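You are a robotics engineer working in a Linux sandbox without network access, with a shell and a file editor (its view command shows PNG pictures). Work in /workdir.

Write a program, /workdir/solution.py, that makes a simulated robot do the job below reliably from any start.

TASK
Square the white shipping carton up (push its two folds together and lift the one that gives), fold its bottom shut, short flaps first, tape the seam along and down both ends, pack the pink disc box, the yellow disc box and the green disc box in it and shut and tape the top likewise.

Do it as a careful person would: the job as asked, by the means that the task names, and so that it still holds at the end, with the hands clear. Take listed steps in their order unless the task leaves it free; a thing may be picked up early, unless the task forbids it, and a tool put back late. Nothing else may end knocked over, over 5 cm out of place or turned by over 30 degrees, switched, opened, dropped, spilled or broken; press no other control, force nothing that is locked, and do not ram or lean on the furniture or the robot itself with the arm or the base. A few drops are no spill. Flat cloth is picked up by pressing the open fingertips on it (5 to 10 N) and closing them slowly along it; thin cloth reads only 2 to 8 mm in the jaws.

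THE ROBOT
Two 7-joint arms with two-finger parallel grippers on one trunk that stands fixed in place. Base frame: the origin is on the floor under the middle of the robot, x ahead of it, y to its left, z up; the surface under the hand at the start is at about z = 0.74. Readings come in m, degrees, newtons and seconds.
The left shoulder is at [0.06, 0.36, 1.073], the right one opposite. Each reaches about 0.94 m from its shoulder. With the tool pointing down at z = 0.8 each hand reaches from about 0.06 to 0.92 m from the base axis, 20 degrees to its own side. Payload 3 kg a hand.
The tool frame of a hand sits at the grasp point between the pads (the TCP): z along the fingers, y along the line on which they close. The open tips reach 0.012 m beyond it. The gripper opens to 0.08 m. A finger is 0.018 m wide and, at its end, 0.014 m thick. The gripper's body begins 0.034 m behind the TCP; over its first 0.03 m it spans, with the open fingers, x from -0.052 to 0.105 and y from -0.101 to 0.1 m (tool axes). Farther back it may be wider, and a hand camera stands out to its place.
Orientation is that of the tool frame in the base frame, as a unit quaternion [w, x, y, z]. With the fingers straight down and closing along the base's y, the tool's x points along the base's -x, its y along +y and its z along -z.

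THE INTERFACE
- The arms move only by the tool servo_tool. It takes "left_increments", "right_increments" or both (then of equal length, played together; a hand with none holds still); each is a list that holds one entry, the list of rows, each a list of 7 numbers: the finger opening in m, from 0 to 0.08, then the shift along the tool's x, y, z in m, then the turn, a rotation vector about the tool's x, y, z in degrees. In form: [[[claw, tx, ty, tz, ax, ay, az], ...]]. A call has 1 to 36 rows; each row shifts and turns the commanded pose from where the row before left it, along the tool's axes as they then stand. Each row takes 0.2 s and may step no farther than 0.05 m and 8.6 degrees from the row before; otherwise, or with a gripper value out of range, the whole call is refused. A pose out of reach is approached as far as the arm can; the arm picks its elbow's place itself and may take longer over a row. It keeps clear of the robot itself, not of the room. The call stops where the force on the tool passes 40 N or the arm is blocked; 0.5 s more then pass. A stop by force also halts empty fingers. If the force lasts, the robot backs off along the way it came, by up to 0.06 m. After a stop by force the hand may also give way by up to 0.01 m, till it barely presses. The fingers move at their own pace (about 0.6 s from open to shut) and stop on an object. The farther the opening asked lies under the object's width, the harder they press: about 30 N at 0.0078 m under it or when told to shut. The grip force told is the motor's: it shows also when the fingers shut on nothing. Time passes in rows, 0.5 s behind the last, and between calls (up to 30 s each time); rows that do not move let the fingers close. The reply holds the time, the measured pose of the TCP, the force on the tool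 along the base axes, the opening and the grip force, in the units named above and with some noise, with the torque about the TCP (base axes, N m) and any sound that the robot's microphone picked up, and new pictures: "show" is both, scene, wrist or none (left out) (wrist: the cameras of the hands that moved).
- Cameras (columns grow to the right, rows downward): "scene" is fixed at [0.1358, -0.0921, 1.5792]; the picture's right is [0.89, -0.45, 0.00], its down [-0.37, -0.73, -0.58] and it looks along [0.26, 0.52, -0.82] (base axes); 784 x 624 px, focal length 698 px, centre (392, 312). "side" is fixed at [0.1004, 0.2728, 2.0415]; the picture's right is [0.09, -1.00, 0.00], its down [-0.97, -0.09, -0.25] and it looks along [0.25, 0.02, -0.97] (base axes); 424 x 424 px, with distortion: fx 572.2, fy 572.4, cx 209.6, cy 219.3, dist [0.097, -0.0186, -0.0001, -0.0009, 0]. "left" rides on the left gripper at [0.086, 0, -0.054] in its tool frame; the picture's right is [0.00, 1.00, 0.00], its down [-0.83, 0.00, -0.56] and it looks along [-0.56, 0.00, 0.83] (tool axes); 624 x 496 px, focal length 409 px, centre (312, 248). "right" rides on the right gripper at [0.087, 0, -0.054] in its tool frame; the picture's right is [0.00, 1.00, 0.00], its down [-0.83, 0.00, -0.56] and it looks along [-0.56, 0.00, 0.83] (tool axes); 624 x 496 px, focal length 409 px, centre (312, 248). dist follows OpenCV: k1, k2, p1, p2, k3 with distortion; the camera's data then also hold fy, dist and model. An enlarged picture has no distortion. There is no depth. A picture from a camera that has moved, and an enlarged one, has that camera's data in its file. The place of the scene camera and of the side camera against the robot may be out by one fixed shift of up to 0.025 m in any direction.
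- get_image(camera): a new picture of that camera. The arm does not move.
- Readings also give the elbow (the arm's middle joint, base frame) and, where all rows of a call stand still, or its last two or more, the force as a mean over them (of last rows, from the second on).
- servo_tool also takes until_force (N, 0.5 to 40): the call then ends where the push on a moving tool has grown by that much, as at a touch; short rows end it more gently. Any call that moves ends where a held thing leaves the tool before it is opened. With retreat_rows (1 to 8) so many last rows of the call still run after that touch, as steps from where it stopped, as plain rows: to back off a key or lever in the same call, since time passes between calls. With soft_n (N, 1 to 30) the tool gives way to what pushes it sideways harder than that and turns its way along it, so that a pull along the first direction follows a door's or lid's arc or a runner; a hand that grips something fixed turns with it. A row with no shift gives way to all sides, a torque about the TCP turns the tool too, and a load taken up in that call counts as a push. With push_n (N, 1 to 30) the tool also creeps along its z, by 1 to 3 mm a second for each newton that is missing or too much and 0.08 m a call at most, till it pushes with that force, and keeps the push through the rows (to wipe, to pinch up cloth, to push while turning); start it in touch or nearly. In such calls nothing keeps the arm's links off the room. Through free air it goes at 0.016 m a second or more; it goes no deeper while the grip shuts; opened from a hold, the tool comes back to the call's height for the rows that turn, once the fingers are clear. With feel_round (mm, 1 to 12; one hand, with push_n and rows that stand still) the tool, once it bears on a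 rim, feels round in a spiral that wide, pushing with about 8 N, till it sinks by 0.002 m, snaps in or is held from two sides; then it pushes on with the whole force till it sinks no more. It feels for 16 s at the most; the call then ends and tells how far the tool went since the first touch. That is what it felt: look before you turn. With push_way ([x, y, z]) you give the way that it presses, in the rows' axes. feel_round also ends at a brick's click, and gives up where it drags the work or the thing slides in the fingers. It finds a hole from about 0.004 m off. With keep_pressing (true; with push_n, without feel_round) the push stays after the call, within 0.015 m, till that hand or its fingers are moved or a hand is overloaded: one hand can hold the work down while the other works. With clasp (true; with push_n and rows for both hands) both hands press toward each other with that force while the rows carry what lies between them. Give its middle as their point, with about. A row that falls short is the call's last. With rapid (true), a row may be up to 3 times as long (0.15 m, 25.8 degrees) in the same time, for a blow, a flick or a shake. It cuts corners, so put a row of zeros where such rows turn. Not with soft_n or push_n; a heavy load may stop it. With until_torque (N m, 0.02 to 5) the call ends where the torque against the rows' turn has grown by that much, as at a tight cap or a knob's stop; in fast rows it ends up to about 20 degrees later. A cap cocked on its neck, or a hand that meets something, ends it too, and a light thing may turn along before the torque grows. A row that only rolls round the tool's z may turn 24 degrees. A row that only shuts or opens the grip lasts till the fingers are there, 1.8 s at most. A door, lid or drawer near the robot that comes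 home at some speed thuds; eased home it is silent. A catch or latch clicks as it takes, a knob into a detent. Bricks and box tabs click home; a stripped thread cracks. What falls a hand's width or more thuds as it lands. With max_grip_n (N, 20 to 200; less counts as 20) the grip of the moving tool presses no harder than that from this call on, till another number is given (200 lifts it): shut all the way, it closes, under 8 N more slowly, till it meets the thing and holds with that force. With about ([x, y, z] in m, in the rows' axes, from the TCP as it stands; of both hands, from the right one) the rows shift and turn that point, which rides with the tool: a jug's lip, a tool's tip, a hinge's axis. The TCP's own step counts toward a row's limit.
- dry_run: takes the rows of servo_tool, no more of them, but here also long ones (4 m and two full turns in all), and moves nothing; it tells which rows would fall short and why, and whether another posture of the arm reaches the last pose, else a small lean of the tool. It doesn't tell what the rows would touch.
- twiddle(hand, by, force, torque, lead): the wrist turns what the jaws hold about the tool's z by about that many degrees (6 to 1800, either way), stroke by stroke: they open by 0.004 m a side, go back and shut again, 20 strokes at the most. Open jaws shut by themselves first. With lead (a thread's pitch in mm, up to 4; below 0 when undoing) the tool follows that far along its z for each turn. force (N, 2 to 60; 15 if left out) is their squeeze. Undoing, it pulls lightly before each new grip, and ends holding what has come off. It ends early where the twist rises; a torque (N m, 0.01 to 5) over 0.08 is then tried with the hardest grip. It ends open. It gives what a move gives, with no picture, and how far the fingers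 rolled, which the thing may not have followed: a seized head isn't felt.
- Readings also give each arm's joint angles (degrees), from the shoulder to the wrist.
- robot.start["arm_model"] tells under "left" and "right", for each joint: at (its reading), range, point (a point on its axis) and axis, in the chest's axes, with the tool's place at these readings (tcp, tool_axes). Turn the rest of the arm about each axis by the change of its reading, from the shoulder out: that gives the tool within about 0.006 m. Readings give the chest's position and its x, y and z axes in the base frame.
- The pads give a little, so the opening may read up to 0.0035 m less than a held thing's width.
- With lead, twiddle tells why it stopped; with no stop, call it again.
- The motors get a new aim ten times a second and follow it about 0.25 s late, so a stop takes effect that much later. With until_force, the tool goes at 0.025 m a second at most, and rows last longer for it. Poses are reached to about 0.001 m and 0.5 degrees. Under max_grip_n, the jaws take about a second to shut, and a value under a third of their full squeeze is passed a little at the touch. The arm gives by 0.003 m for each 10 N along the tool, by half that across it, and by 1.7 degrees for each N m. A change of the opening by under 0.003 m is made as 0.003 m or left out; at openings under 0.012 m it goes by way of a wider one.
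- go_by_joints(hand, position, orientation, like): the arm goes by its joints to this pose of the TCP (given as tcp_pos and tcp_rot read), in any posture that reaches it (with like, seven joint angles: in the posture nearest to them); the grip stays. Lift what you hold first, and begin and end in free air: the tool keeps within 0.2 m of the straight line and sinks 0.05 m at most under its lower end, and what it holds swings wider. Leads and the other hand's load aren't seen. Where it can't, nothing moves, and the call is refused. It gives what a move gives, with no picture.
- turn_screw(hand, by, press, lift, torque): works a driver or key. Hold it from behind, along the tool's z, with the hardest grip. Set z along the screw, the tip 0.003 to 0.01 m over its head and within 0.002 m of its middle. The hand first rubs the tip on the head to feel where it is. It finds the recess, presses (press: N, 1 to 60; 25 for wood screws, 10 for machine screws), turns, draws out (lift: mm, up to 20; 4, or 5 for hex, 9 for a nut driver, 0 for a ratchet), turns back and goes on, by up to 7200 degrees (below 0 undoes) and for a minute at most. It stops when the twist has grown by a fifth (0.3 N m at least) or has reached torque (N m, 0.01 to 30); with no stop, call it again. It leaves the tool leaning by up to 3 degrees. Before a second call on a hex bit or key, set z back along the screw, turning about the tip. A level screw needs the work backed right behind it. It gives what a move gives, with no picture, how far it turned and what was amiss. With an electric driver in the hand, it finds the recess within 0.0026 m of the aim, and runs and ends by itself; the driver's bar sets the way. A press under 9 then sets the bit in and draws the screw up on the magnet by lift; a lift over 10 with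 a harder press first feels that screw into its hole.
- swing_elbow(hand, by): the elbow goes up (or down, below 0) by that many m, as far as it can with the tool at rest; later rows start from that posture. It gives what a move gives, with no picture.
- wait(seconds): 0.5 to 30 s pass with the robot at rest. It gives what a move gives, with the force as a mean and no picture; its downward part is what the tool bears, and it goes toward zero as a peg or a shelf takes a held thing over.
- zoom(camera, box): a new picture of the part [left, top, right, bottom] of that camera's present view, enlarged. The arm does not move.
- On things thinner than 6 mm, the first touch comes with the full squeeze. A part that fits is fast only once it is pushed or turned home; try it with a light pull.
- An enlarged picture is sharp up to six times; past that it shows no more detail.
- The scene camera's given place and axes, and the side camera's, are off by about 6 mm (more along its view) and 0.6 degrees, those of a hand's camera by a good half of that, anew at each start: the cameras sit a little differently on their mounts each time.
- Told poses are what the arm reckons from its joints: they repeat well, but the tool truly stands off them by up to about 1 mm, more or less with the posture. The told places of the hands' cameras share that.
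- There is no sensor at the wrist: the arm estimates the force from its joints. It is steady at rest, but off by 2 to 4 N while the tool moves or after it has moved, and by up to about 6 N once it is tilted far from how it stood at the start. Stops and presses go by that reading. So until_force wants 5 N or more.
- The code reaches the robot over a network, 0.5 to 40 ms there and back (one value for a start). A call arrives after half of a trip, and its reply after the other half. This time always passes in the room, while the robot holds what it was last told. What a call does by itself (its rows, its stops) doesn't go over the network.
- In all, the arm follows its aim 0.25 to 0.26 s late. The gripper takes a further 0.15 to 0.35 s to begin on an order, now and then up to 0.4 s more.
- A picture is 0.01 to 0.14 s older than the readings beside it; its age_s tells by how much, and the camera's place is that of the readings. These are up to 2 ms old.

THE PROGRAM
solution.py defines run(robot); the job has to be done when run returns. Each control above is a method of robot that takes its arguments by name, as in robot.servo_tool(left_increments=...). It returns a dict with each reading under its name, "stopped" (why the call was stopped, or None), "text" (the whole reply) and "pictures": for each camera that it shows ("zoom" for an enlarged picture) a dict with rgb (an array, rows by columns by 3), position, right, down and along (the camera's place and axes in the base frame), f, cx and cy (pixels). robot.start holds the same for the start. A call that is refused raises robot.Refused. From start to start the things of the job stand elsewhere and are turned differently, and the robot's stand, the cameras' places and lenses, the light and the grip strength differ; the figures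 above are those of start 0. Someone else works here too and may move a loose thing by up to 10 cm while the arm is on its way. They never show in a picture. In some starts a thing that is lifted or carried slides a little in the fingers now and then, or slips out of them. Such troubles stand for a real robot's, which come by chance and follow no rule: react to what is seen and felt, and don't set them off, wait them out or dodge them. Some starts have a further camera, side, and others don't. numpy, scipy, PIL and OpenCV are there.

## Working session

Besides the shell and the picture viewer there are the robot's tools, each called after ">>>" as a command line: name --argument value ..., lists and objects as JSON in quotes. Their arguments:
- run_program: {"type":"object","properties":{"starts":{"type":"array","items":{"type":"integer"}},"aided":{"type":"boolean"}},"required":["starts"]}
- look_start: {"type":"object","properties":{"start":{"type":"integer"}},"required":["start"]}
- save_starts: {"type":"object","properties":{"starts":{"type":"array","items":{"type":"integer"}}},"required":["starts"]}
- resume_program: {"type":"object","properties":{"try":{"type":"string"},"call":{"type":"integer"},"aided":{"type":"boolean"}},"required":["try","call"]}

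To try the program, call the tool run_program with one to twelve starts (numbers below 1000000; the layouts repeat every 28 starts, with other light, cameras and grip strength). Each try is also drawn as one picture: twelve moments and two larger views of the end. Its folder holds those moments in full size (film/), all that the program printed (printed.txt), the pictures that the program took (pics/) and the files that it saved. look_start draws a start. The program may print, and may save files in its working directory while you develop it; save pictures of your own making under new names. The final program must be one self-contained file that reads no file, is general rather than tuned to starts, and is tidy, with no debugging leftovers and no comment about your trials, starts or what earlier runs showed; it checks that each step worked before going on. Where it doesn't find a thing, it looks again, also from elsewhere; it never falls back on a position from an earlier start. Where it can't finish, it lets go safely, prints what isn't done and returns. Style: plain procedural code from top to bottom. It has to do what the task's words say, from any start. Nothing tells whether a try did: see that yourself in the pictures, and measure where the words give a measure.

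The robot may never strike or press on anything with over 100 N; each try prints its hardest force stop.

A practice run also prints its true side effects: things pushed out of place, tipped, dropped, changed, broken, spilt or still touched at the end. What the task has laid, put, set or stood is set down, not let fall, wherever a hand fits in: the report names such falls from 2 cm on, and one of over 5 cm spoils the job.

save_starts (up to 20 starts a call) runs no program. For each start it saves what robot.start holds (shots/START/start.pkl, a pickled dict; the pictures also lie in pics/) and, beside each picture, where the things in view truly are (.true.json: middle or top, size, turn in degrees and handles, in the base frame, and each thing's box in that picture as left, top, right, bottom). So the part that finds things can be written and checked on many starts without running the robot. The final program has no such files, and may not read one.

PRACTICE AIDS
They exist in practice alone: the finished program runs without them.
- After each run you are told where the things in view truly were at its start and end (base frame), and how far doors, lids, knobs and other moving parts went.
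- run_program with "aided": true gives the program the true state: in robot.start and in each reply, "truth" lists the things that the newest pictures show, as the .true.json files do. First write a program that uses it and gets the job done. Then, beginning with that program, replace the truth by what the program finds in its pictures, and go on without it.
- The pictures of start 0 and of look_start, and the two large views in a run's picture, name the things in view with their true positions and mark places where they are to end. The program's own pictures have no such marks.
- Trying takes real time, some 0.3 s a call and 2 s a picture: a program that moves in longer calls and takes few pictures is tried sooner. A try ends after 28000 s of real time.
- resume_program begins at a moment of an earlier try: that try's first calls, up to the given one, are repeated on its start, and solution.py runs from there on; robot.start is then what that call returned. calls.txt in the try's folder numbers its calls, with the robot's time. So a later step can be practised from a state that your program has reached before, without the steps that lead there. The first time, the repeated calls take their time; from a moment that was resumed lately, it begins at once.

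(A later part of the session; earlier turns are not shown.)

```bash
cd /workdir && cat src/room.py src/find.py
```

```text
# ---------------------------------------------------------------- room on the table

def lattice(*ranges):
    return np.stack(np.meshgrid(*ranges, indexing='ij'), -1).reshape(-1, len(ranges))


def outline(half_x, half_y, *heights):
    points = lattice(*(np.linspace(-half, half, 2 + int(half / 0.008)) for half in (half_x, half_y)), heights)
    return points[(np.abs(points[:, 0]) == half_x) | (np.abs(points[:, 1]) == half_y)]


def slab(half_x, half_y, height):
    return lattice(*(np.linspace(-half, half, 2 + int(half / 0.012)) for half in (half_x, half_y)), [height])


HAND_BODY = np.vstack([outline(0.021, 0.102, -0.034, -0.09), lattice([-0.052], [-0.022, 0.022], [-0.045, -0.08]),
                       lattice([0.075, 0.111], [-0.019, 0.019], [-0.05, -0.085]),
                       [0.055 * heading(a) - back * Z for a in range(0, 360, 45) for back in (0.15, 0.22, 0.29)]])
GUN_RIM = [HUB[:2] + 0.0545 * heading(a)[:2] for a in range(0, 360, 20)] + [(0.153, -0.05), (0.14, -0.063), (-0.153, -0.018)]
GUN_BODY = (np.array([(x, y, z) for x, y in GUN_RIM for z in (0, 0.058)]) - GRIP[0]) @ GRIP[1]
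GUN_OUTLINE = outline(0.153, 0.055, 0.03)
# Blocks that hold each thing: middle and half sizes in its own axes, and how far it leans back.
BULK = {name: [((half[2] - 0.004) * Z, half, 0)] for name, half in BOXES.items()}
BULK['tape gun'] = [((0.0375, 0.0095, 0), (0.051, 0.051, 0.058), 0), ((-0.087, -0.018, 0), (0.067, 0.012, 0.046), 0),
                    ((0.115, -0.035, 0), (0.04, 0.028, 0.058), 0)]
BULK['fallen tape gun'] = [(middle * MIRROR, half, lean) for middle, half, lean in BULK['tape gun']]
BULK['leaflet'] = [((0.0445, 0, -0.0227), (0.05, 0.21, 0.297), 27)]
BULK['wall'] = [((0, 1.012, 0), (2, 1, 2), 0)]
BULK['flat carton'] = [((0, 0, 0), (0.12, 0.17, 0.012), 0)]
BULK['standing sleeve'] = [((0, 0, 0), (LENGTH, WIDTH, 0.215), 0)]
BULK['standing carton'] = [((0, 0, 0), (LENGTH, WIDTH, 0.17), 0)]
SPREAD_FLAPS = (0, 0, 0.125), (LENGTH, WIDTH + 0.062, 0.018), 0


def hand_points(*poses, holding=np.zeros((0, 3))):
    points = []
    for place, axes, opening in poses:
        fingers = [(x, y * (opening / 2 + thick), z) for x in (-0.009, 0.009) for y in (-1, 1)
                   for thick, z in ((0, 0.012), (0.014, 0.012), (0.02, -0.012), (0.025, -0.034))]
        points.append(place + np.vstack([fingers, HAND_BODY, holding]) @ axes.T)
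    return np.vstack(points)


def gap_to(points, name, pose):
    """How near the points (the last axis but one) come to a thing at this pose; below 0 if they reach into it."""
    gaps = []
    for middle, half, lean in BULK[name] + [SPREAD_FLAPS] * int(min(pose[6:], default=0) < -20):
        beyond = np.abs((points - placed(np.array(middle), pose)) @ (rot(Z, pose[2]) @ rot(Y, lean))) - half
        gaps.append((np.linalg.norm(np.maximum(beyond, 0), axis=-1) + np.minimum(beyond.max(-1), 0)).min(-1))
    return np.min(gaps, 0)


def room(points, names):
    return np.min([np.ones(points.shape[:-2])] + [gap_to(points, name, S['at'][name]) for name in names], 0)


def spread_over(points, poses):
    """Points that belong to the pose (0, 0, 0), at each of these poses."""
    turns = Rotation.from_rotvec(poses[:, 2:3] * Z, degrees=True).as_matrix()
    return points @ turns.transpose(0, 2, 1) + (poses * (1, 1, 0))[:, None]


def room_at(points, poses, names):
    return np.concatenate([room(spread_over(points, poses[k:k + 100]), names) for k in range(0, len(poses), 100)])


def crowding(points, poses, movable=()):
    """Grows where the points, put at the poses, come near the things on the table. A movable box costs no more than moving it."""
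    points = points[np.unique(np.round(points / 0.008), axis=0, return_index=True)[1]]
    cost = 0
    S['gaps'] = []  # dev
    for name, height in [(colour, 0.11) for colour in COLOURS] + [('tape gun', 0.11), ('leaflet', 0.3)]:
        gap = room_at(points[points[:, 2] < TABLE + height], poses, [name])
        S['gaps'].append(gap)  # dev
        cost = cost + np.minimum(5 * shortfall(gap, 0.025) + 0.5 * shortfall(gap, 0.06), 1.6 if name in movable else np.inf)
    return cost


def overhang(points, poses):
    return 8 * shortfall(((spread_over(points, poses) - S['corner']) @ S['inward']).min(1), 0.025)


def least_strain(options):
    least = 20
    for option in options:
        least = min(least, strain(*option)) if least > 0.3 else least
    return least


def cheapest(poses, costs, paths):
    """The pose at which its cost and the strain of the moves there add up to the least. Each move is a choice of (hand, path).
    A pose that strains the arms tells against those near it."""
    feared, totals = np.zeros(len(poses)), {}
    while len(totals) < (40 if min(totals.values(), default=20) < 12 else 200):
        k = np.argmin(costs + feared)
        if k in totals:
            break
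        load = 0
        for options in paths(poses[k]):
            load += least_strain(options) if load < 20 else 0
        totals[k] = costs[k] + load
        feared = np.maximum(feared, min(load, 4) * (1 - np.linalg.norm((poses - poses[k]) / (0.06, 0.06, 20), axis=1)))
        feared[k] = max(feared[k], load)
    best = min(totals, key=totals.get)
    S['dbg'] = '%.1f+%.1f n=%d gaps %s' % (costs[best], totals[best] - costs[best], len(totals), I([g[best] * 1e3 for g in S['gaps']]))  # dev
    S['dbg'] += ' ' + ','.join('%.1f' % least_strain(p) for p in paths(poses[best]))  # dev
    if totals[best] - costs[best] >= 20:
        raise Snag('there is no place on the table where the hands can do this')
    return poses[best]


def table_poses(step, turns):
    ahead, left, turn = lattice(np.arange(0.06, 0.36, step), np.arange(-0.6, -0.28, step), turns).T
    places = S['corner'] + np.outer(ahead, S['inward']) + np.outer(left, np.cross(Z, S['inward']))
    return np.column_stack([places[:, :2], turn])


def work_sweep(pose):
    """Points of all that comes near the table while the carton that stands at a pose is worked on."""
    points = [hand_points(*taping_path(pose, packed), holding=GUN_BODY) for packed in (False, True)]
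    paths = [*tipping_paths(pose, lying_place(pose), -0.025), short_flap_path(pose, True, 1, 100)[::4],
             *long_flap_paths(pose, True)]
    return np.vstack(points + [hand_points(*sum(paths, [])), placed(slab(0.15, WIDTH + 0.01, 0.04), pose)])


def flat_sweep(flat):
    paths = fold_paths(flat, OPENING + EASING, (12, 9, 0.02, 0.03))
    return np.vstack([hand_points(*sum(paths, [])), placed(slab(0.12, 0.17, 0.01), flat)])


def standing_moves(lying, place, shut):
    """The ways to stand a carton up that lies a little less handily than at this pose."""
    lying = np.r_[lying[:3] + (-0.01, 0.01, -4), lying[3:]]
    return [(hand, path[:-1:3] + path[-1:]) for hand, path in standing_paths(lying, place, shut)]


def choose_work_place(movable):
    """Where the carton is to stand: on the table, with room for the hands and the gun, and within easy reach."""
    poses = table_poses(0.018, np.arange(-30, 31, 6))
    costs = 60 * ((poses[:, :2] - 0.52 * heading(13 - if_far(13))[:2]) ** 2).sum(1) + ((poses[:, 2] - 2 + if_far(20)) / 25) ** 2
    costs += crowding(work_sweep(np.zeros(3)), poses, movable) + overhang(outline(0.08, 0.06, 0), poses)
    costs += np.minimum(overhang(outline(LENGTH, WIDTH, 0), poses), 3 - if_far(2))

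    def paths(pose):
        near, far = pose + (-0.012, 0, -3), pose + (0.005, 0, 5)
        (keeping, second, _), holding = long_flap_paths(near, True), holding_path(far, False)
        tipping = tipping_outline(near, lying_place(pose))
        folding = short_flap_path(far, False, 1, 105)
        moves = [('right', taping_path(near, True)), ('right', taping_path(far, True)), ('right', tipping[1]),
                 ('left', tipping[0]), ('left', holding_path(near, True)), ('left', holding),
                 ('left', spreading_paths(far)[0][:1]), (S['lead'], keeping + second[::9]), (S['lead'], folding[::12])]
        return [[option] for option in moves] + [standing_moves(opened(lying_place(pose)), pose, True)]
    return cheapest(poses, costs, paths)


def opened(pose, skew=0, short=0, long=0):
    return np.r_[pose[:3], skew, short, short, long, long]


def lying_pose(flat):
    """Where the carton that is squared up from this flat pose comes to lie."""
    return opened(np.r_[placed(0.048 * Y, flat)[:2], flat[2]], 16)


def choose_flat_place(flat, place, movable):
    """Where the flat carton is to lie, so that the hands get at its folds and can take it on to the work place."""
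    poses = np.vstack([flat, table_poses(0.015, np.arange(-35, 26, 5))])
    costs = crowding(flat_sweep(np.zeros(3)), poses, movable) + overhang(outline(0.05, 0.15, 0), poses)
    costs += 40 * ((poses[:, :2] - place[:2]) ** 2).sum(1) + (wrap(poses[:, 2] - place[2]) / 28) ** 2
    costs += (wrap(poses[:, 2] - flat[2]) / 90) ** 2
    costs[0] -= 1

    def paths(pose):
        folding = fold_paths(pose + (0.008, 0.008, 0), OPENING + EASING, (30, 30, 1, 1))
        return [standing_moves(lying_pose(pose), place, False)] + [[option] for option in zip(HANDS, folding)]
    return cheapest(poses, costs, paths)


def drag_route(start, goal):
    """The flat carton's poses on its way, by the place where it has the most room to turn."""
    turn, vias = wrap(goal[2] - start[2]), (start[:2] + goal[:2]) / 2 + lattice(*[np.arange(-0.15, 0.16, 0.025)] * 2)
    routes = np.array([[start, (*via, start[2] + first * turn), (*via, start[2] + second * turn), (*goal[:2], start[2] + turn)]
                       for via in vias for first, second in ((0.5, 0.5), (0, 0.5), (0.5, 1), (0, 1))])
    poses = np.hstack([routes[:, :-1] + share * np.diff(routes, axis=1) for share in (0.25, 0.5, 0.75, 1)]).reshape(-1, 3)
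    costs = crowding(placed(outline(0.12, 0.17, 0.01), np.zeros(3)), poses) + overhang(outline(0.04, 0.04, 0), poses)
    costs = costs.reshape(len(routes), -1)
    lengths = np.linalg.norm(np.diff(routes[..., :2], axis=1), axis=2).sum(1)
    return list(routes[np.argmin(costs.max(1) + costs.mean(1) + 8 * lengths)])


def dragging_sweep(start, goal):
    poses = np.array(smooth(drag_route(start, goal), (0.02, 0.02, 8))[1:])
    return np.vstack(spread_over(placed(outline(0.11, 0.16, 0.01), np.zeros(3)), poses))


def other_things(name):
    return [other for other in S['at'] if other in BULK and other != name]


def beyond_reach(poses):
    """How much farther off they are than the lead hand reaches when it points straight down."""
    return np.maximum(np.linalg.norm(to_shoulder(S['lead'], poses), axis=-1) - 0.775, 0)


def way_down(grasp):
    """Points of the hand on its way down to a box."""
    return hand_points(grasp, backed(grasp, PEEK / 2), *(raised(backed(grasp, PEEK), by) for by in (0, 0.025, 0.05, 0.08)))


def wanted_grasps(name, box):
    """The grasps by which a standing box is packed or a lying one is stood up, each with the box's pose as the hand faces it."""
    grasp, ways = (box_grasp, (0, 180)) if name in COLOURS else (edge_grasp, (0, 90, 180, 270))
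    return [(box + (0, 0, way), grasp(box + (0, 0, way))) for way in ways]


def easy_grasps(name, box):
    return [(facing, grasp) for facing, grasp in wanted_grasps(name, box)
            if room(way_down(grasp), other_things(name)) > 0.012 and len(postures(S['lead'], grasp))
            and strain(S['lead'], [grasp]) < 12]


def sliding_holds(name, others):
    """The holds by which a box can be slid and that the hand has room for among other things, the squarest first.
    Each comes after the pose that the box takes in it, as jaws that shut askew turn it."""
    box, leans = S['at'][name], np.arange(-45, 46, 15)
    if name in COLOURS:
        holds = [((abs(askew) + abs(lean)) / 15 + (off != 0.012) / 2, box + askew * Z, box_grasp(box + way * Z, askew, off, lean))
                 for way, askew, off, lean in lattice((0, 180), (0, -15, 15, -30, 30, -44, 44), (-0.012, 0, 0.012), leans)]
        holds += [(2.5 + abs(lean) / 15, box, box_grasp(box, across, 0, lean))
                  for across, lean in lattice((90, 270), np.arange(-60, 61, 15))]
    else:
        holds = [(lean / 15, box, top_press(box, askew, lean)) for askew, lean in lattice(np.arange(0, 360, 30), (0, 25, 40))]
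    holds = [(cost + 3 * shortfall(gap, 0.02), at, hold) for cost, at, hold in holds
             for gap in [room(way_down(hold), others)] if gap > 0.008]
    return ((at, hold) for _, at, hold in sorted(holds, key=lambda entry: entry[0])
            if strain(S['lead'], [backed(hold, PEEK), hold]) < 12)


def grasp_room(name, poses, others, turn=0):
    """The room for the best of the wanted grasps, if a box were at each of these poses."""
    return np.max([room_at(hand_points(grasp), poses, others) for _, grasp in wanted_grasps(name, turn * Z)], 0)


def free_places(name, box, hold, kept_clear):
    """Where a box that is held so can be slid to, out of the way of the points. Those at which it is easy to grasp come first."""
    half, others = BOXES[name], other_things(name)
    poses = box + lattice(*[np.arange(-0.16, 0.17, 0.02)] * 2, np.arange(-75, 76, 15))
    body = placed(outline(half[0], half[1] + 0.005, 0.01, half[2], 2 * half[2]), np.zeros(3))
    clear = cKDTree(kept_clear).query(spread_over(body, poses), distance_upper_bound=0.04)[0].min(1)
    poses, clear = poses[clear > 0.012], clear[clear > 0.012]
    if not len(poses):
        return
    hand = (hand_points(hold) - placed(0 * Z, box)) @ rot(Z, box[2]) + TABLE * Z
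    costs = 6 * np.linalg.norm(poses[:, :2] - box[:2], axis=1) + np.abs(poses[:, 2] - box[2]) / 90 + overhang(body, poses)
    costs += 4 * shortfall(clear, 0.04) + 2 * shortfall(room_at(body, poses, others), 0.035)
    costs += 3 * (beyond_reach(poses) > 0) + 30 * beyond_reach(poses) + 4 * shortfall(grasp_room(name, poses, others), 0.03)
    order, awkward = [k for k in np.argsort(costs)[:300] if costs[k] < 14 and gap_to(kept_clear, name, poses[k]) > 0.018], []
    for k in order:
        gaps = room_at(np.vstack([body, hand]), box + np.linspace(0, 1, 8)[:, None] * (poses[k] - box), others)
        if gaps.min() > min(gaps[0], 0.008) - 0.003:
            if costs[k] < costs[order[0]] + 1.5 and len(awkward) < 30 and easy_grasps(name, poses[k]):
                yield poses[k]
            else:
                awkward.append(poses[k])
    yield from awkward


def sliding_paths(name, kept_clear):
    """Some ways to slide a box out of the way of the points, each after the pose at which it ends."""
    holds = itertools.islice(sliding_holds(name, other_things(name)), 8)
    ways = ((goal, [backed(hold, PEEK), hold, carried_along(hold, box, goal)]) for box, hold in holds
            for goal in itertools.islice(free_places(name, box, hold, kept_clear), 0, 7, 6))
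    return list(itertools.islice((way for way in ways if strain(S['lead'], way[1]) < 12), 10))


def is_cramped(path):
    """The right wrist would come too near its own shoulder."""
    return min(np.linalg.norm(to_shoulder('right', backed(pose, 0.25)[0])) for pose in path) < 0.34


def returning_paths(name, gun):
    """The ways for the right hand to take the gun from this pose back to its place or, if it has to be turned over, near it."""
    place, grasp, others = S['gun place'], gun_grasp(gun), other_things(name)
    paths = [[grasp, above('right', grasp), carried_along(above('right', grasp), gun, place)], [grasp, above('right', grasp)]]
    if 'fallen' in name:
        places = [np.r_[placed(by * X, place)[:2], place[2]] for by in (0, 0.04, 0.08)]
        paths = [turning_path(gun, at, side) for at in places for side in (1, -1)
                 if room(placed(GUN_OUTLINE, at), others) > -0.02]
    return [path for path in paths if room(hand_points(gun_peek(name, gun, path[0]), *path), others) > 0.008
            and not is_cramped(path) and strain('right', path) < 10]


def handier_place(name):
    """A pose near its own place that the gun can be dragged to, and from which it can be taken."""
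    gun, place = S['at'][name], S['gun place']
    poses = np.r_[place[:2], gun[2]] + lattice(*[np.arange(-0.12, 0.13, 0.03)] * 2, np.arange(-90, 91, 30))
    body = placed(GUN_OUTLINE, np.zeros(3))
    costs = 12 * np.linalg.norm(poses[:, :2] - place[:2], axis=1) + np.abs(poses[:, 2] - gun[2]) / 45
    costs += sum(3 * shortfall(room_at(body, gun + share * (poses - gun), other_things(name)), 0.03) for share in (0.3, 0.6, 1))
    costs += overhang(outline(0.09, 0.05, 0), poses)
    for pose in poses[np.argsort(costs)[:120]]:
        if all(returning_paths(name, pose + off * X) for off in (-0.015, 0.015)):
            return pose
    raise Snag('the tape gun lies where it cannot be taken')


def dragging_paths(name, goal):
    """The ways for the right hand to drag the gun to a goal, those with the most room and the least lean first."""
    gun, found = S['at'][name], []
    for askew, lean, off in lattice(np.arange(0, 360, 15), (0, 25, -25, 40), (0, -0.028, 0.028)):
        press = gun_press(name, gun, askew, lean, off)
        path = [press, carried_along(press, gun, goal)]
        gap = room(hand_points(*path, *(raised(pose, by) for pose in path for by in (0.05, 0.1))), other_things(name))
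        if gap > 0.008 and (askew % 45 == 0 or gap < 0.03):
            found.append((abs(lean) / 25 + 40 * abs(off) + 3 * shortfall(gap, 0.03), path))
    return [path for _, path in sorted(found, key=lambda entry: entry[0])][:24]


def toppling_paths(name):
    """The ways to take the gun that stands on an edge to its place, turned as it should be or less, and tilt it over there."""
    gun, place, paths = S['at'][name], S['gun place'], []
    for share, lean in lattice((0, 0.35, 0.7, 1), (0, 20)):
        grasp, there = roll_grasp(name, gun, 90, lean), place + share * wrap(gun[2] - place[2]) * Z
        down = [raised(roll_grasp(name, there, tilt, lean), 0.002) for tilt in (90, 72, 53)]
        paths.append([grasp[:2] + (0.08,), above('right', grasp), above('right', down[0])] + down)
    return [path for path in paths if room(hand_points(*path), other_things(name)) > 0.005 and not is_cramped(path)]


def righting_paths(name):
    """The ways to stand a lying box up that the hand has room for, each with the pose at which the box ends."""
    others, found = other_things(name), []
    release = hand_points(righting_path(0 * Z, 0 * Z)[-1][:2] + (0.08,))
    for box, _ in easy_grasps(name, S['at'][name]):
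        places = box + lattice(*[np.arange(-0.16, 0.17, 0.04)] * 2, np.arange(-90, 91, 30))
        costs = 4 * np.linalg.norm(places[:, :2] - box[:2], axis=1) + np.abs(places[:, 2] - box[2]) / 120
        costs += overhang(outline(0.06, 0.06, 0), places) + 6 * shortfall(room_at(release, places, others), 0.03)
        costs += 2 * shortfall(grasp_room(COLOURS[0], places, others, 90), 0.04)
        for k in np.argsort(costs)[:60:6]:
            path = righting_path(box, places[k])
            if room(hand_points(*path[1:], holding=lattice((-0.04, 0.04), (-0.038, 0.038), (0, 0.05))), others) > 0.012:
                found.append((costs[k], places[k] + (0, 0, 90), path))
    return [entry[1:] for entry in sorted(found, key=lambda entry: entry[0])]


# ---------------------------------------------------------------- finding things

def look(*cameras):
    return [prepare(camera, S['robot'].get_image(camera=camera)['pictures'][camera]) for camera in cameras or HANDS]


def look_at(target, way, slope=62, distance=0.42):
    """The views of a target, about along a way, from the hand on its side: none if that hand cannot get there."""
    hand = 'right' if (target - placed(0 * Z, S['work'])) @ heading(S['work'][2] + 90) < -0.05 else S['lead']
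    paths = [[looking(target, rot(Z, turn) @ way, slope - lower, distance)]
             for lower in (0, 12) for turn in (0, -25, 25, -50, 50)]
    try:
        make_way(hand, paths[0])
        reach(hand, *paths)
    except Snag:
        return []
    return look(hand)


def lookouts(guess, close=False):
    """Views from where the hands are, then from over the place where a thing should be, and from over each part of the table."""
    if not close:
        yield look()
    targets = [placed(np.array([0.25, -aside, 0]), S['at']['wall']) for aside in (0.45, 0.15, 0.75)]
    for target in targets if guess is None else [placed(0.05 * Z, guess)] + targets:
        views = look_at(target, S['inward'])
        if views:
            yield views


def find(*guesses, sights=None):
    """Each guess is a name and a pose or None. Notes the pose of the one that is seen best, and gives its name and the views."""
    for views in sights or lookouts(guesses[0][1]):
        name, pose, score, share = max(((name,) + spot(name, guess, views) for name, guess in guesses), key=lambda fit: fit[2])
        judge(name, pose, share)  # dev
        if share > 0.42 and score > 12:
            S['at'][name] = pose
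            return name, views
    raise Snag('the %s is not found' % guesses[0][0])


def find_again(name, close=False):
    find((name, S['at'][name]), sights=lookouts(S['at'][name], close))
    return S['at'][name]


def forget(*names):
    for name in names:
        S['at'].pop(name, None)


def find_upright_or_fallen(thing):
    """Looks closely at a box or the gun, which may have fallen on another face. Gives the name that it then goes by."""
    names = sorted((name for name in SHAPES if thing in name), key=len)
    guess = next(S['at'][name] for name in names if name in S['at'])
    found = find(*((name, guess) for name in names), sights=lookouts(guess, True))[0]
    forget(*(name for name in names if name != found))
    return found


def note_table(pose):
    S['at']['wall'] = pose
    S.update(inward=heading(pose[2]), corner=placed(0 * Z, pose))
    S['wall'] = heading(pose[2] + 90), S['corner'] @ heading(pose[2] + 90) + 0.012


def survey():
    """Finds the table and all that stands on it, and how the hands' cameras sit on their mounts."""
    first = look(*HANDS, 'scene')
    table = find_table(first)
    if table is None:
        move(*(raised(S[hand], 0.05) for hand in HANDS))
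        raise Snag('the table is not seen')
    note_table(refine(first[:2], table_shape, table, (30, 22, 14, 9, 6)))
    S['work'] = np.r_[placed(np.array([0.2, -0.43, 0]), table)[:2], table[2]]
    S['lead'] = HANDS[int(S['work'][1] < -0.1)]
    park(*HANDS)
    views = look()
    seen = [(table_shape, refine(views + first[:2], table_shape, S['at']['wall'], (22, 14, 9, 6)))]
    seen += [(SHAPES[name], pose) for name in THINGS for pose, _, share in [spot(name, None, views)] if share > 0.3]
    note_table(calibrate(views + first[:2], seen)[0])
    print('   table', I(S['at']['wall'] * (1e3, 1e3, 1)))  # dev
    for name in THINGS:
        find((name, None), sights=itertools.chain([[mounted(view, S['mounts']) for view in views]], lookouts(None, True)))
    S.update(form='flat carton', slots=SLOTS, lane=S['wall'][1] - placed(0 * Z, S['at']['tape gun']) @ S['wall'][0])


def carton():
    return S['at'][S['form']]


def see_carton(form, guess, *flaps):
    """Parks the hands, and tells whether the carton has taken this form, near the guess. Notes it, and these flaps' angles."""
    park(*HANDS)
    before, (S['form'], views) = S['form'], find((form, guess), (S['form'], carton()))
    if S['form'] != before:
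        del S['at'][before]
    if flaps:
        S['at'][S['form']] = fit_flaps(views, SHAPES[S['form']], carton(), flaps)
        print('     flaps', I(carton()[3:]))  # dev
    print('     truth', brief(S['T']))  # dev
    S['views'] = views
    return S['form'] == form


def same_place(pose, other, shift=0.008, turn=4):
    return np.linalg.norm(pose[:2] - other[:2]) < shift and abs(wrap(pose[2] - other[2], 180)) < turn


def seen_again(name, *hands):
    """A thing's pose as these hands see it now, if it is near where it was."""
    shape, views = SHAPES[name], look(*hands)
    tries = [refine(views, shape, S['at'][name], (first, 14, 9, 6, 4, 3)) for first in (14, 30)]
    pose = max(tries, key=lambda at: agreement(views, shape, at, 3))
    share = agreement(views, shape, pose, 3)[1]
    judge(name, pose, share, 'again')  # dev
    return pose if share > 0.4 and same_place(pose, S['at'][name], 0.012, 12) else None


def approach(name, go, *hands):
    """go(pose) takes the hands over a thing. It is called anew if the thing has been moved meanwhile. Gives what go gives."""
    for _ in range(4):
        planned = S['at'][name]
        outcome, pose = go(planned), seen_again(name, *hands)
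        if pose is not None and same_place(pose, planned):
            return outcome
        park(*hands)
        if same_place(find_again(name, name in BOXES), planned):
            return go(S['at'][name])
    raise Snag('the %s does not stay in its place' % name)
```

```bash
cd /workdir && cat src/core.py
```

```text
import itertools
import re

import cv2
import numpy as np
from scipy.spatial import cKDTree
from scipy.spatial.transform import Rotation

X, Y, Z = np.eye(3)
HANDS = ('left', 'right')
SIDE = {'left': 1, 'right': -1}
TABLE, TALLEST = 0.74, 1.01
TIP = np.array([0, 0, 0.012])
EYE = np.array([0.0865, 0, -0.054])
S = {}


class Snag(Exception):
    """A step did not work out."""


# ---------------------------------------------------------------- geometry

def sin(degrees):
    return np.sin(np.radians(degrees))


def cos(degrees):
    return np.cos(np.radians(degrees))


def unit(v):
    return np.array(v, float) / np.linalg.norm(v)


def rot(axis, degrees):
    return Rotation.from_rotvec(unit(axis) * np.radians(degrees)).as_matrix()


def heading(degrees):
    return np.array([cos(degrees), sin(degrees), 0])


def azimuth(v):
    return np.degrees(np.arctan2(v[1], v[0]))


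def wrap(degrees, period=360):
    return (degrees + period / 2) % period - period / 2


def turn_between(R0, R1):
    return Rotation.from_matrix(R0.T @ R1).as_rotvec(degrees=True)


def frame(z, x):
    """Axes with this z, and x as near to the given one as can be."""
    z = unit(z)
    x = unit(x - z * (x @ z))
    return np.column_stack([x, np.cross(z, x), z])


def leaning(way, degrees):
    """The direction that leans from straight down toward a level way."""
    return way * sin(degrees) - Z * cos(degrees)


def tip_at(point, R, opening, tip=TIP):
    """The hand pose that puts a point of the fingers (tool axes) at a place."""
    return point - R @ np.array(tip), R, opening


def moved(pose, by):
    return (pose[0] + by,) + tuple(pose[1:])


def raised(pose, by):
    return moved(pose, by * Z)


def backed(pose, by):
    return moved(pose, -by * pose[1][:, 2])


def between(start, path, step, turn):
    """The poses at even steps from start through each pose of the path, as a list per leg."""
    legs = []
    for end in path:
        by = turn_between(start[1], end[1])
        count = int(np.ceil(max(np.linalg.norm(end[0] - start[0]) / step, np.linalg.norm(by) / turn, 1e-6) - 1e-9))
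        legs.append((start, end, by, max(count, 1)))
        start = end
    return legs


def along(leg, share):
    start, end, by, _ = leg
    return start[0] + (end[0] - start[0]) * share, start[1] @ Rotation.from_rotvec(by * share, degrees=True).as_matrix()


# ---------------------------------------------------------------- moving the hands

def measured(hand):
    w, x, y, z = S['reply'][hand + '_tcp_rot']
    return np.array(S['reply'][hand + '_tcp_pos']), Rotation.from_quat([x, y, z, w]).as_matrix()


def force(hand):
    return np.array(S['reply'][hand + '_ft_force'])


def jaws(hand):
    return S['reply'][hand + '_gripper_width']


def joints(hand):
    return np.array(S['reply'][hand + '_joint angles'], float)


def take_reply(reply):
    S['reply'] = reply
    for line in re.findall(r'heard: (.*)', reply['text']):
        S['heard'] += re.findall(r'[a-z]+', line)
    return reply


def sync(hand):
    S[hand] = measured(hand) + (S[hand][2],)


def keep_off_wall():
    """Raises the left elbow if the servo has let it swing out toward the room's wall."""
    for _ in range(3):
        balls = arm_balls('left', joints('left')[None])[0]
        shoulder, elbow, wrist = balls[1:3].mean(0), balls[5:7].mean(0), balls[WRIST - 1]
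        outward = unit(np.cross(Z, wrist - shoulder))
        if wall_gaps(balls)[LINKS:WRIST].min() > 0.022 or (elbow - shoulder) @ outward < 0.02:
            return
        print('SNAG elbow', I(joints('left')))  # dev
        take_reply(S['robot'].swing_elbow(hand='left', by=0.012))


def servo(left=None, right=None, step=0.04, turn=8, hold=0, **options):
    """Leads the hands through their poses (place, axes, opening), leg by leg together. Tells why it stopped."""
    paths = {h: p if isinstance(p, list) else [p] for h, p in zip(HANDS, (left, right)) if p is not None}
    count = max(len(p) for p in paths.values())
    legs = {h: between(S[h], p + p[-1:] * (count - len(p)), step, turn) for h, p in paths.items()}
    poses = {h: [S[h]] for h in paths}
    for k in range(count):
        rows = max(legs[h][k][3] for h in paths)
        for h in paths:
            poses[h] += [along(legs[h][k], (i + 1) / rows) + (legs[h][k][1][2],) for i in range(rows)]
    for h in paths:
        poses[h] += poses[h][-1:] * hold
    for first in range(0, len(poses[h]) - 1, 36):
        rows = {}
        for h in paths:
            part = poses[h][first:first + 37]
            rows[h + '_increments'] = [[[float(v) for v in (b[2], *(a[1].T @ (b[0] - a[0])), *turn_between(a[1], b[1]))]
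                                        for a, b in zip(part, part[1:])]]
            S[h] = part[-1]
        reply = take_reply(S['robot'].servo_tool(**rows, **options))
        trace(paths, rows)  # dev
        if reply['stopped'] or 'commanded pose' in reply['text']:
            for h in paths:
                sync(h)
        if 'left' in paths:
            keep_off_wall()
        if reply['stopped']:
            return reply['stopped']
    return None


def work(left=None, right=None, **options):
    """A move that may touch things, and must get to its end."""
    stopped = servo(left, right, **options)
    if stopped:
        raise Snag('a move was stopped: ' + stopped)


def move(left=None, right=None, **options):
    """A move through free air; what it misses its end by is made good."""
    work(left, right, **options)
    for hand, path in zip(HANDS, (left, right)):
        for attempt in range(3):
            aim, (place, axes) = S[hand], measured(hand)
            if path is None or np.linalg.norm(aim[0] - place) < 0.002 and np.linalg.norm(turn_between(aim[1], axes)) < 0.8:
                break
            if attempt == 2:
                if np.linalg.norm(aim[0] - place) > 0.01:
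                    sync(hand)
                    raise Snag('the %s hand does not reach its place' % hand)
            else:
                sync(hand)
                work(**{hand: aim}, step=0.02, turn=4, hold=1)


def led(lead, other):
    """The paths of the lead hand, which is the one nearer to the work, and of the other hand, in the order left, right."""
    return (lead, other)[::SIDE[S['lead']]]


def shifted(hand, by):
    return moved(S[hand], by)


def set_jaws(hand, opening, squeeze=200):
    work(**{hand: S[hand][:2] + (opening,)}, hold=3, max_grip_n=squeeze)
    return jaws(hand)


def pause(seconds):
    take_reply(S['robot'].wait(seconds=seconds))


# ---------------------------------------------------------------- choosing the arms' postures

# Balls that cover an arm: its shoulder, then its links, its wrist and its hand from these numbers on.
BALL_RADII = np.array([75, 75, 75, 75, 75, 65, 65, 65, 65, 50, 50, 50, 60, 55, 55, 55, 38, 38, 38, 28, 20]) / 1000
LINKS, WRIST, HAND = 3, 13, 16
TOOL_BALLS = np.array([[0, 0, -.245], [0, 0, -.2], [0, 0, -.15], [0, -.068, -.07], [0, 0, -.07], [0, .068, -.07],
                       [.093, 0, -.068], [0, 0, -.005]])


def arm_chain(hand, Q):
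    """Tool places, tool axes, joint points and joint axes for a batch of joint readings."""
    model = S['arms'][hand]
    R, t, points, axes = np.tile(np.eye(3), (len(Q), 1, 1)), np.tile(S['chest'], (len(Q), 1)), [], []
    for i in range(7):
        axis, point = unit(model['axis'][i]), np.array(model['point'][i])
        points.append(R @ point + t)
        axes.append(R @ axis)
        Ri = Rotation.from_rotvec((Q[:, i:i + 1] - model['at'][i]) * axis, degrees=True).as_matrix()
        t, R = t + np.einsum('nij,nj->ni', R, point - Ri @ point), R @ Ri
    return R @ np.array(model['tcp']) + t, R @ np.array(model['tool_axes']).T, np.stack(points, 1), np.stack(axes, 1)


def arm_balls(hand, Q):
    p, R, points, axes = arm_chain(hand, Q)
    shoulder, upper, elbow, wrist = (points[:, i] for i in (1, 2, 3, 4))
    balls = [shoulder - 0.12 * Z, shoulder + 0.06 * axes[:, 1], shoulder - 0.06 * axes[:, 1]]
    balls += [(shoulder + upper) / 2, upper, elbow + 0.05 * axes[:, 3], elbow - 0.05 * axes[:, 3]]
    forearm = SIDE[hand] * axes[:, 4]
    balls += [wrist + back * forearm for back in (0.3, 0.2)]
    balls += [wrist + back * forearm - 0.085 * axes[:, 5] for back in (0.13, 0.06, 0)] + [wrist]
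    return np.concatenate([np.stack(balls, 1), p[:, None] + TOOL_BALLS @ R.transpose(0, 2, 1)], 1)


def arm_solve(hand, Q, place, axes, rounds):
    """Moves each posture to the pose by the least joint motion, as the servo does."""
    for left in range(rounds, -1, -1):
        p, R, points, joint_axes = arm_chain(hand, Q)
        miss = np.hstack([place - p, 0.3 * Rotation.from_matrix(axes @ R.transpose(0, 2, 1)).as_rotvec()])
        if not left:
            return Q, np.linalg.norm(miss, axis=1)
        J = np.concatenate([np.cross(joint_axes, p[:, None] - points), 0.3 * joint_axes], 2)
        dq = (J @ np.linalg.solve(J.transpose(0, 2, 1) @ J + 1e-4 * np.eye(6), miss[..., None]))[..., 0]
        Q = Q + np.degrees(dq / np.maximum(1, np.abs(dq).max(1, keepdims=True) / 0.4))


def shortfall(gap, wanted):
    return np.clip(1 - gap / wanted, 0, None) ** 2


def wall_gaps(balls):
    normal, distance = S['wall']
    return distance - balls @ normal - BALL_RADII


def posture_cost(hand, Q, other, paired=False):
    """Grows near the joints' ends, the room's wall, the things on the table and the other arm's balls.
    Hands that work as a pair may come near each other."""
    low, high = np.array(S['arms'][hand]['range']).T
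    low[3] = 30
    margin = np.minimum(Q - low, high - Q)
    cost = shortfall(margin, 25).sum(1) + 11 * (margin.min(1) < 2) + 9 * (margin.min(1) < 0) + 0.5 * (Q[:, 2] / 90) ** 2
    balls = arm_balls(hand, Q)
    to_wall = wall_gaps(balls)
    cost += 6 * shortfall(to_wall[:, LINKS:WRIST].min(1) - 0.004, 0.046) + shortfall(to_wall[:, WRIST:].min(1), 0.03)
    cluttered = (hand == 'left') | (to_wall > S['lane']) & ((balls - S['corner']) @ S['inward'] > -BALL_RADII)
    cost += 3 * shortfall((balls[..., 2] - BALL_RADII - TABLE - 0.09 * cluttered)[:, LINKS:HAND].min(1), 0.04)
    cost += 6 * shortfall(room(balls[:, LINKS:WRIST], S['at'].keys() & {'leaflet', 'standing carton'}) - 0.055, 0.03)
    cost += 0.3 * shortfall(balls[:, 5:7, 2].mean(1) - 1.0, 0.3)
    gaps = np.linalg.norm(balls[:, :, None] - other, axis=3) - BALL_RADII[:, None] - BALL_RADII
    gaps[..., HAND:, HAND:] += 1 if paired else -0.015
    gaps[..., WRIST - 1, :LINKS] -= 0.075
    gap = gaps.min((1, 2))
    touches = np.sum([gap < 0.004, to_wall[:, LINKS:WRIST].min(1) < 0.01, to_wall[:, WRIST:].min(1) < 0.002], 0)
    return cost + 4 * shortfall(gap, 0.06) + 20 * touches


def follow(hand, Q, path, other):
    """The worst cost of each posture as the servo leads it along the path, and the postures at the path's poses.
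    The other arm's balls are given for each pose if the hands work as a pair, or once if it stands still."""
    paired, other = len(other) > 1, np.broadcast_to(other, (len(path),) + other.shape[1:])
    worst, track = posture_cost(hand, Q, other[0], paired), [Q]
    for k, leg in enumerate(between(path[0], path[1:], 0.04, 10)):
        for i in range(leg[3]):
            share, before = (i + 1) / leg[3], Q
            Q, miss = arm_solve(hand, Q, *along(leg, share), 3)
            jump = np.clip(np.abs(Q - before).max(1) / 22 - 1, 0, None)
            cost = posture_cost(hand, Q, other[k] * (1 - share) + other[k + 1] * share, paired)
            worst = np.maximum(worst, cost + 1000 * miss * (miss > 0.001) + 3 * jump)
        track.append(Q)
    return worst, np.stack(track, 1)


def postures(hand, pose):
    """A spread of the postures that reach a pose."""
    low, high = np.array(S['arms'][hand]['range']).T
    spread = (-60, -30, 0, 30, 60)
    Q = np.array([joints(hand)] + [[a, 25, b, 120, c, 55, 0] for a in spread for b in spread for c in (-110, -40, 40, 110)])
    twist = Rotation.from_matrix(arm_chain(hand, Q)[1].transpose(0, 2, 1) @ pose[1]).as_quat()
    Q[:, 6] -= SIDE[hand] * np.degrees(2 * np.arctan2(twist[:, 2], twist[:, 3]))
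    Q, miss = arm_solve(hand, Q, pose[0], pose[1], 20)
    Q = wrap(Q - (low + high) / 2) + (low + high) / 2
    Q = Q[(miss < 0.001) & (Q > low).all(1) & (Q < high).all(1)]
    return Q[np.unique(np.round(Q / 8), axis=0, return_index=True)[1]]


def to_shoulder(hand, places):
    return (S['chest'] + S['arms'][hand]['point'][0] - places) * (1, 1, 0)


def other_arm(hand):
    other = HANDS[hand == 'left']
    return arm_balls(other, joints(other)[None])


def other_shoulder(hand):
    return other_arm(hand) + 9 * (np.arange(len(BALL_RADII)) >= LINKS)[:, None]


def plan(hand, path, standing, working=None):
    """The ways to get to the path's first pose, the best first: (rank, postures along the path, whether by the joints).
    The other arm's balls are given as it stands meanwhile, and as it then works along the path, if it does.
    A posture ranks worse if the path would go badly from one just beside it."""
    now, Q = joints(hand)[None], postures(hand, path[0])
    at_rest = posture_cost(hand, now, standing[0])[0]
    way, track = follow(hand, now, [S[hand], path[0]], standing)
    start, ways = measured(hand)[0], np.zeros(len(Q))
    for share in np.linspace(0.1, 0.9, 7) if len(Q) else ():
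        midway = now + (Q - now) * share
        place = arm_chain(hand, midway)[0]
        stray = np.linalg.norm(place - start - (path[0][0] - start) * share, axis=1)
        sunk = min(start[2], path[0][0][2]) - place[:, 2]
        ways = np.maximum(ways, posture_cost(hand, midway, standing[0]) + 2 * (stray > 0.18) + 2 * (sunk > 0.045))
    effort = np.append(0.25 + 0.07 * (np.abs(Q - now)[:, :6].sum(1) / 90) ** 2, 0)
    other = standing if working is None else working
    cost, tracks = follow(hand, np.vstack([Q, track[:, -1]]), path, other)
    rank = cost + effort + 0.7 * np.clip(np.append(ways, way) - np.maximum(cost, at_rest), 0, None)
    best = np.argsort(rank)[:12]
    nudged = arm_solve(hand, np.vstack([tracks[best, 0] + (0, 0, by, 0, 0, 0, 0) for by in (-9, 9)]), *path[0][:2], 4)[0]
    rank[best] += 0.1 * np.clip(follow(hand, nudged, path, other)[0].reshape(2, -1).max(0) - cost[best], 0, 30)
    return [(rank[k], tracks[k], k < len(Q)) for k in best[np.argsort(rank[best])] if rank[k] < 15]


def clear_height(axes):
    """How high the tool must be, turned this way, for the whole hand to pass over all that stands on the table."""
    return TALLEST + 0.07 - ((TOOL_BALLS @ axes.T)[:, 2] - BALL_RADII[-len(TOOL_BALLS):]).min()


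def above(hand, pose):
    """The pose at that height; drawn toward the shoulder if the arm does not stretch so far up there."""
    pose = raised(pose, max(0, clear_height(pose[1]) - pose[0][2]))
    back = to_shoulder(hand, pose[0])
    for by in np.arange(0, 0.09, 0.02) if np.linalg.norm(back) > 0.68 else ():
        if len(postures(hand, moved(pose, (by - 0.012) * unit(back)))):
            return moved(pose, by * unit(back))
    return pose


def rise(*hands):
    low = {h: above(h, S[h]) for h in hands if clear_height(S[h][1]) > S[h][0][2] + 0.005}
    if low:
        work(**low)


def travel(hand, pose, ways):
    """Takes the first of these ways that the robot will go. Gives the postures planned from there on."""
    x, y, z, w = Rotation.from_matrix(pose[1]).as_quat()
    for _, track, by_joints in ways[:6]:
        if by_joints:
            try:
                reply = take_reply(S['robot'].go_by_joints(hand=hand, position=pose[0].tolist(), like=track[0].tolist(),
                                                           orientation=[float(v) for v in (w, x, y, z)]))
            except S['robot'].Refused:
                continue
            sync(hand)
            if reply['stopped']:
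                raise Snag('a move was stopped: ' + reply['stopped'])
        move(**{hand: pose})
        trace_plan(hand, _, by_joints, track)  # dev
        return track
    raise Snag('the %s arm has no posture for the next move' % hand)


def apart(right, left, distance=0.32):
    """The right hand's pose, taken so far to its side that both hands can turn freely."""
    ahead, aside, _ = (left[0] - right[0]) @ rot(Z, S['work'][2])
    by = np.sqrt(distance ** 2 - ahead ** 2) - aside if abs(ahead) < distance else 0
    return moved(right, -max(by, 0) * heading(S['work'][2] + 90))


def reach_both(*choices, dislike=0):
    """Takes both hands over the first poses of two paths that are gone in step, in postures that suit the whole paths.
    Of several such pairs, each disliked by so much more than the one before, it takes the easiest, and tells which."""
    rise(*HANDS)
    found = []
    for ahead, distance in ((0, 0.32), (0.1, 0.32), (0, 0.22)):
        for k, (left, right) in enumerate(choices):
            left, right = [above('left', left[0])] * 2 + left, [above('right', right[0])] + right
            right.insert(0, apart(moved(right[0], ahead * heading(S['work'][2])), left[0], distance))
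            alone = [arm_balls('right', track) for _, track, _ in plan('right', right, other_shoulder('right'))[:1]]
            for rank, track, _ in [way for beside in alone + [None] * len(alone)
                                   for way in plan('left', left, other_shoulder('left'), beside)[:2]]:
                ways = plan('right', right, other_arm('right'), arm_balls('left', track))
                found += [(rank + ways[0][0] + (distance < 0.3) + dislike * k, k, left, right, ways)] if ways else []
        if found and min(entry[0] for entry in found) < 4.5:
            break
    if not found:
        raise Snag('the arms have no postures for the next move')
    _, best, left, right, ways = min(found, key=lambda entry: entry[0])
    track = travel('right', right[0], ways)
    travel('left', left[0], plan('left', left, other_arm('left'), arm_balls('right', track)))
    move(right=right[1])
    return best


def looking(target, way, slope, distance):
    """The hand pose whose camera sees the target along a level way, so many degrees downward."""
    axes = frame(leaning(way, 56 - slope), -way)
    return target - distance * leaning(way, 90 - slope) - axes @ EYE, axes, 0.08


def reach(hand, *paths):
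    """Takes the hand over the first pose of a path, in a posture that suits the whole path; if need be by a detour.
    Of several paths it takes the first that is easy for the arm, or else the easiest, and tells which."""
    rise(hand)
    found = []
    for detour in (0 * Z, -0.12 * S['wall'][0], 0.1 * S['inward']):
        for k, path in enumerate(paths):
            top = above(hand, path[0])
            over = [moved(top, detour), top]
            ways = plan(hand, over + path, other_arm(hand))
            found += [(ways[0][0] + 0.2 * k + 0.3 * detour.any(), k, over, ways)] if ways else []
            if ways and found[-1][0] < 1.5:
                break
        if found and min(entry[0] - 0.2 * entry[1] for entry in found) < 2.5:
            break
    if not found:
        raise Snag('the %s arm has no posture for the next move' % hand)
    _, best, over, ways = min(found, key=lambda entry: entry[0])
    travel(hand, over[0], ways)
    if (over[0][0] != over[1][0]).any():
        move(**{hand: over[1]})
    return best


def hand_balls(poses):
    return np.vstack([place + TOOL_BALLS @ axes.T for place, axes, _ in poses])


def park(*hands, clear_of=()):
    """Each hand goes to its own side, from where it looks at the work; farther back if the other hand is to take some poses."""
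    rise(*hands)
    if 'right' in hands and np.linalg.norm(apart(S['right'], S['left'])[0] - S['right'][0]) > 0:
        work(right=apart(S['right'], S['left']))
    x, y, yaw = S['work']
    outlooks = (55, 52, 0.48), (40, 49, 0.5), (70, 55, 0.48), (85, 62, 0.48), (25, 42, 0.52), (15, 35, 0.6)
    for hand in sorted(hands, reverse=True):
        views = [looking(np.array([x, y, TABLE + 0.14]), heading(yaw - aside * SIDE[hand]), slope - 50 * more, distance + more)
                 for more in ((0.14, 0.07, 0) if clear_of else (0,)) for aside, slope, distance in outlooks]
        if clear_of:
            views.sort(key=lambda view: -min(cKDTree(hand_balls(clear_of)).query(hand_balls([view]))[0].min(), 0.19))
        reach(hand, *([view] for view in views))


def make_way(hand, path):
    park(HANDS[hand == 'left'], clear_of=[above(hand, path[0])] + path)


def strain(hand, path):
    """The least that a path asks of an arm, if the other arm is out of the way."""
    path = [above(hand, path[0])] + path
    Q = postures(hand, path[0])
    return follow(hand, Q, path, other_shoulder(hand))[0].min() if len(Q) else np.inf


def reach_either(options):
    """Of several (hand, path), takes a hand over the start of one that is easy for it. Gives that one."""
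    loads = [strain(hand, path) + 0.1 * k for k, (hand, path) in enumerate(options)]
    hand = options[np.argmin(loads)][0]
    paths = [options[k][1] for k in np.argsort(loads) if options[k][0] == hand]
    make_way(hand, paths[0])
    return hand, paths[reach(hand, *paths)]


def begin(robot):
    S.update(robot=robot, arms=robot.start['arm_model'], chest=np.array(robot.start['chest position']),
             heard=[], wall=(Y, 9.0), lane=0, casts={}, mounts=np.zeros((2, 6)), at={}, held={})
    take_reply(robot.start)
    for hand in HANDS:
        S[hand] = measured(hand) + (min(jaws(hand), 0.08),)
```

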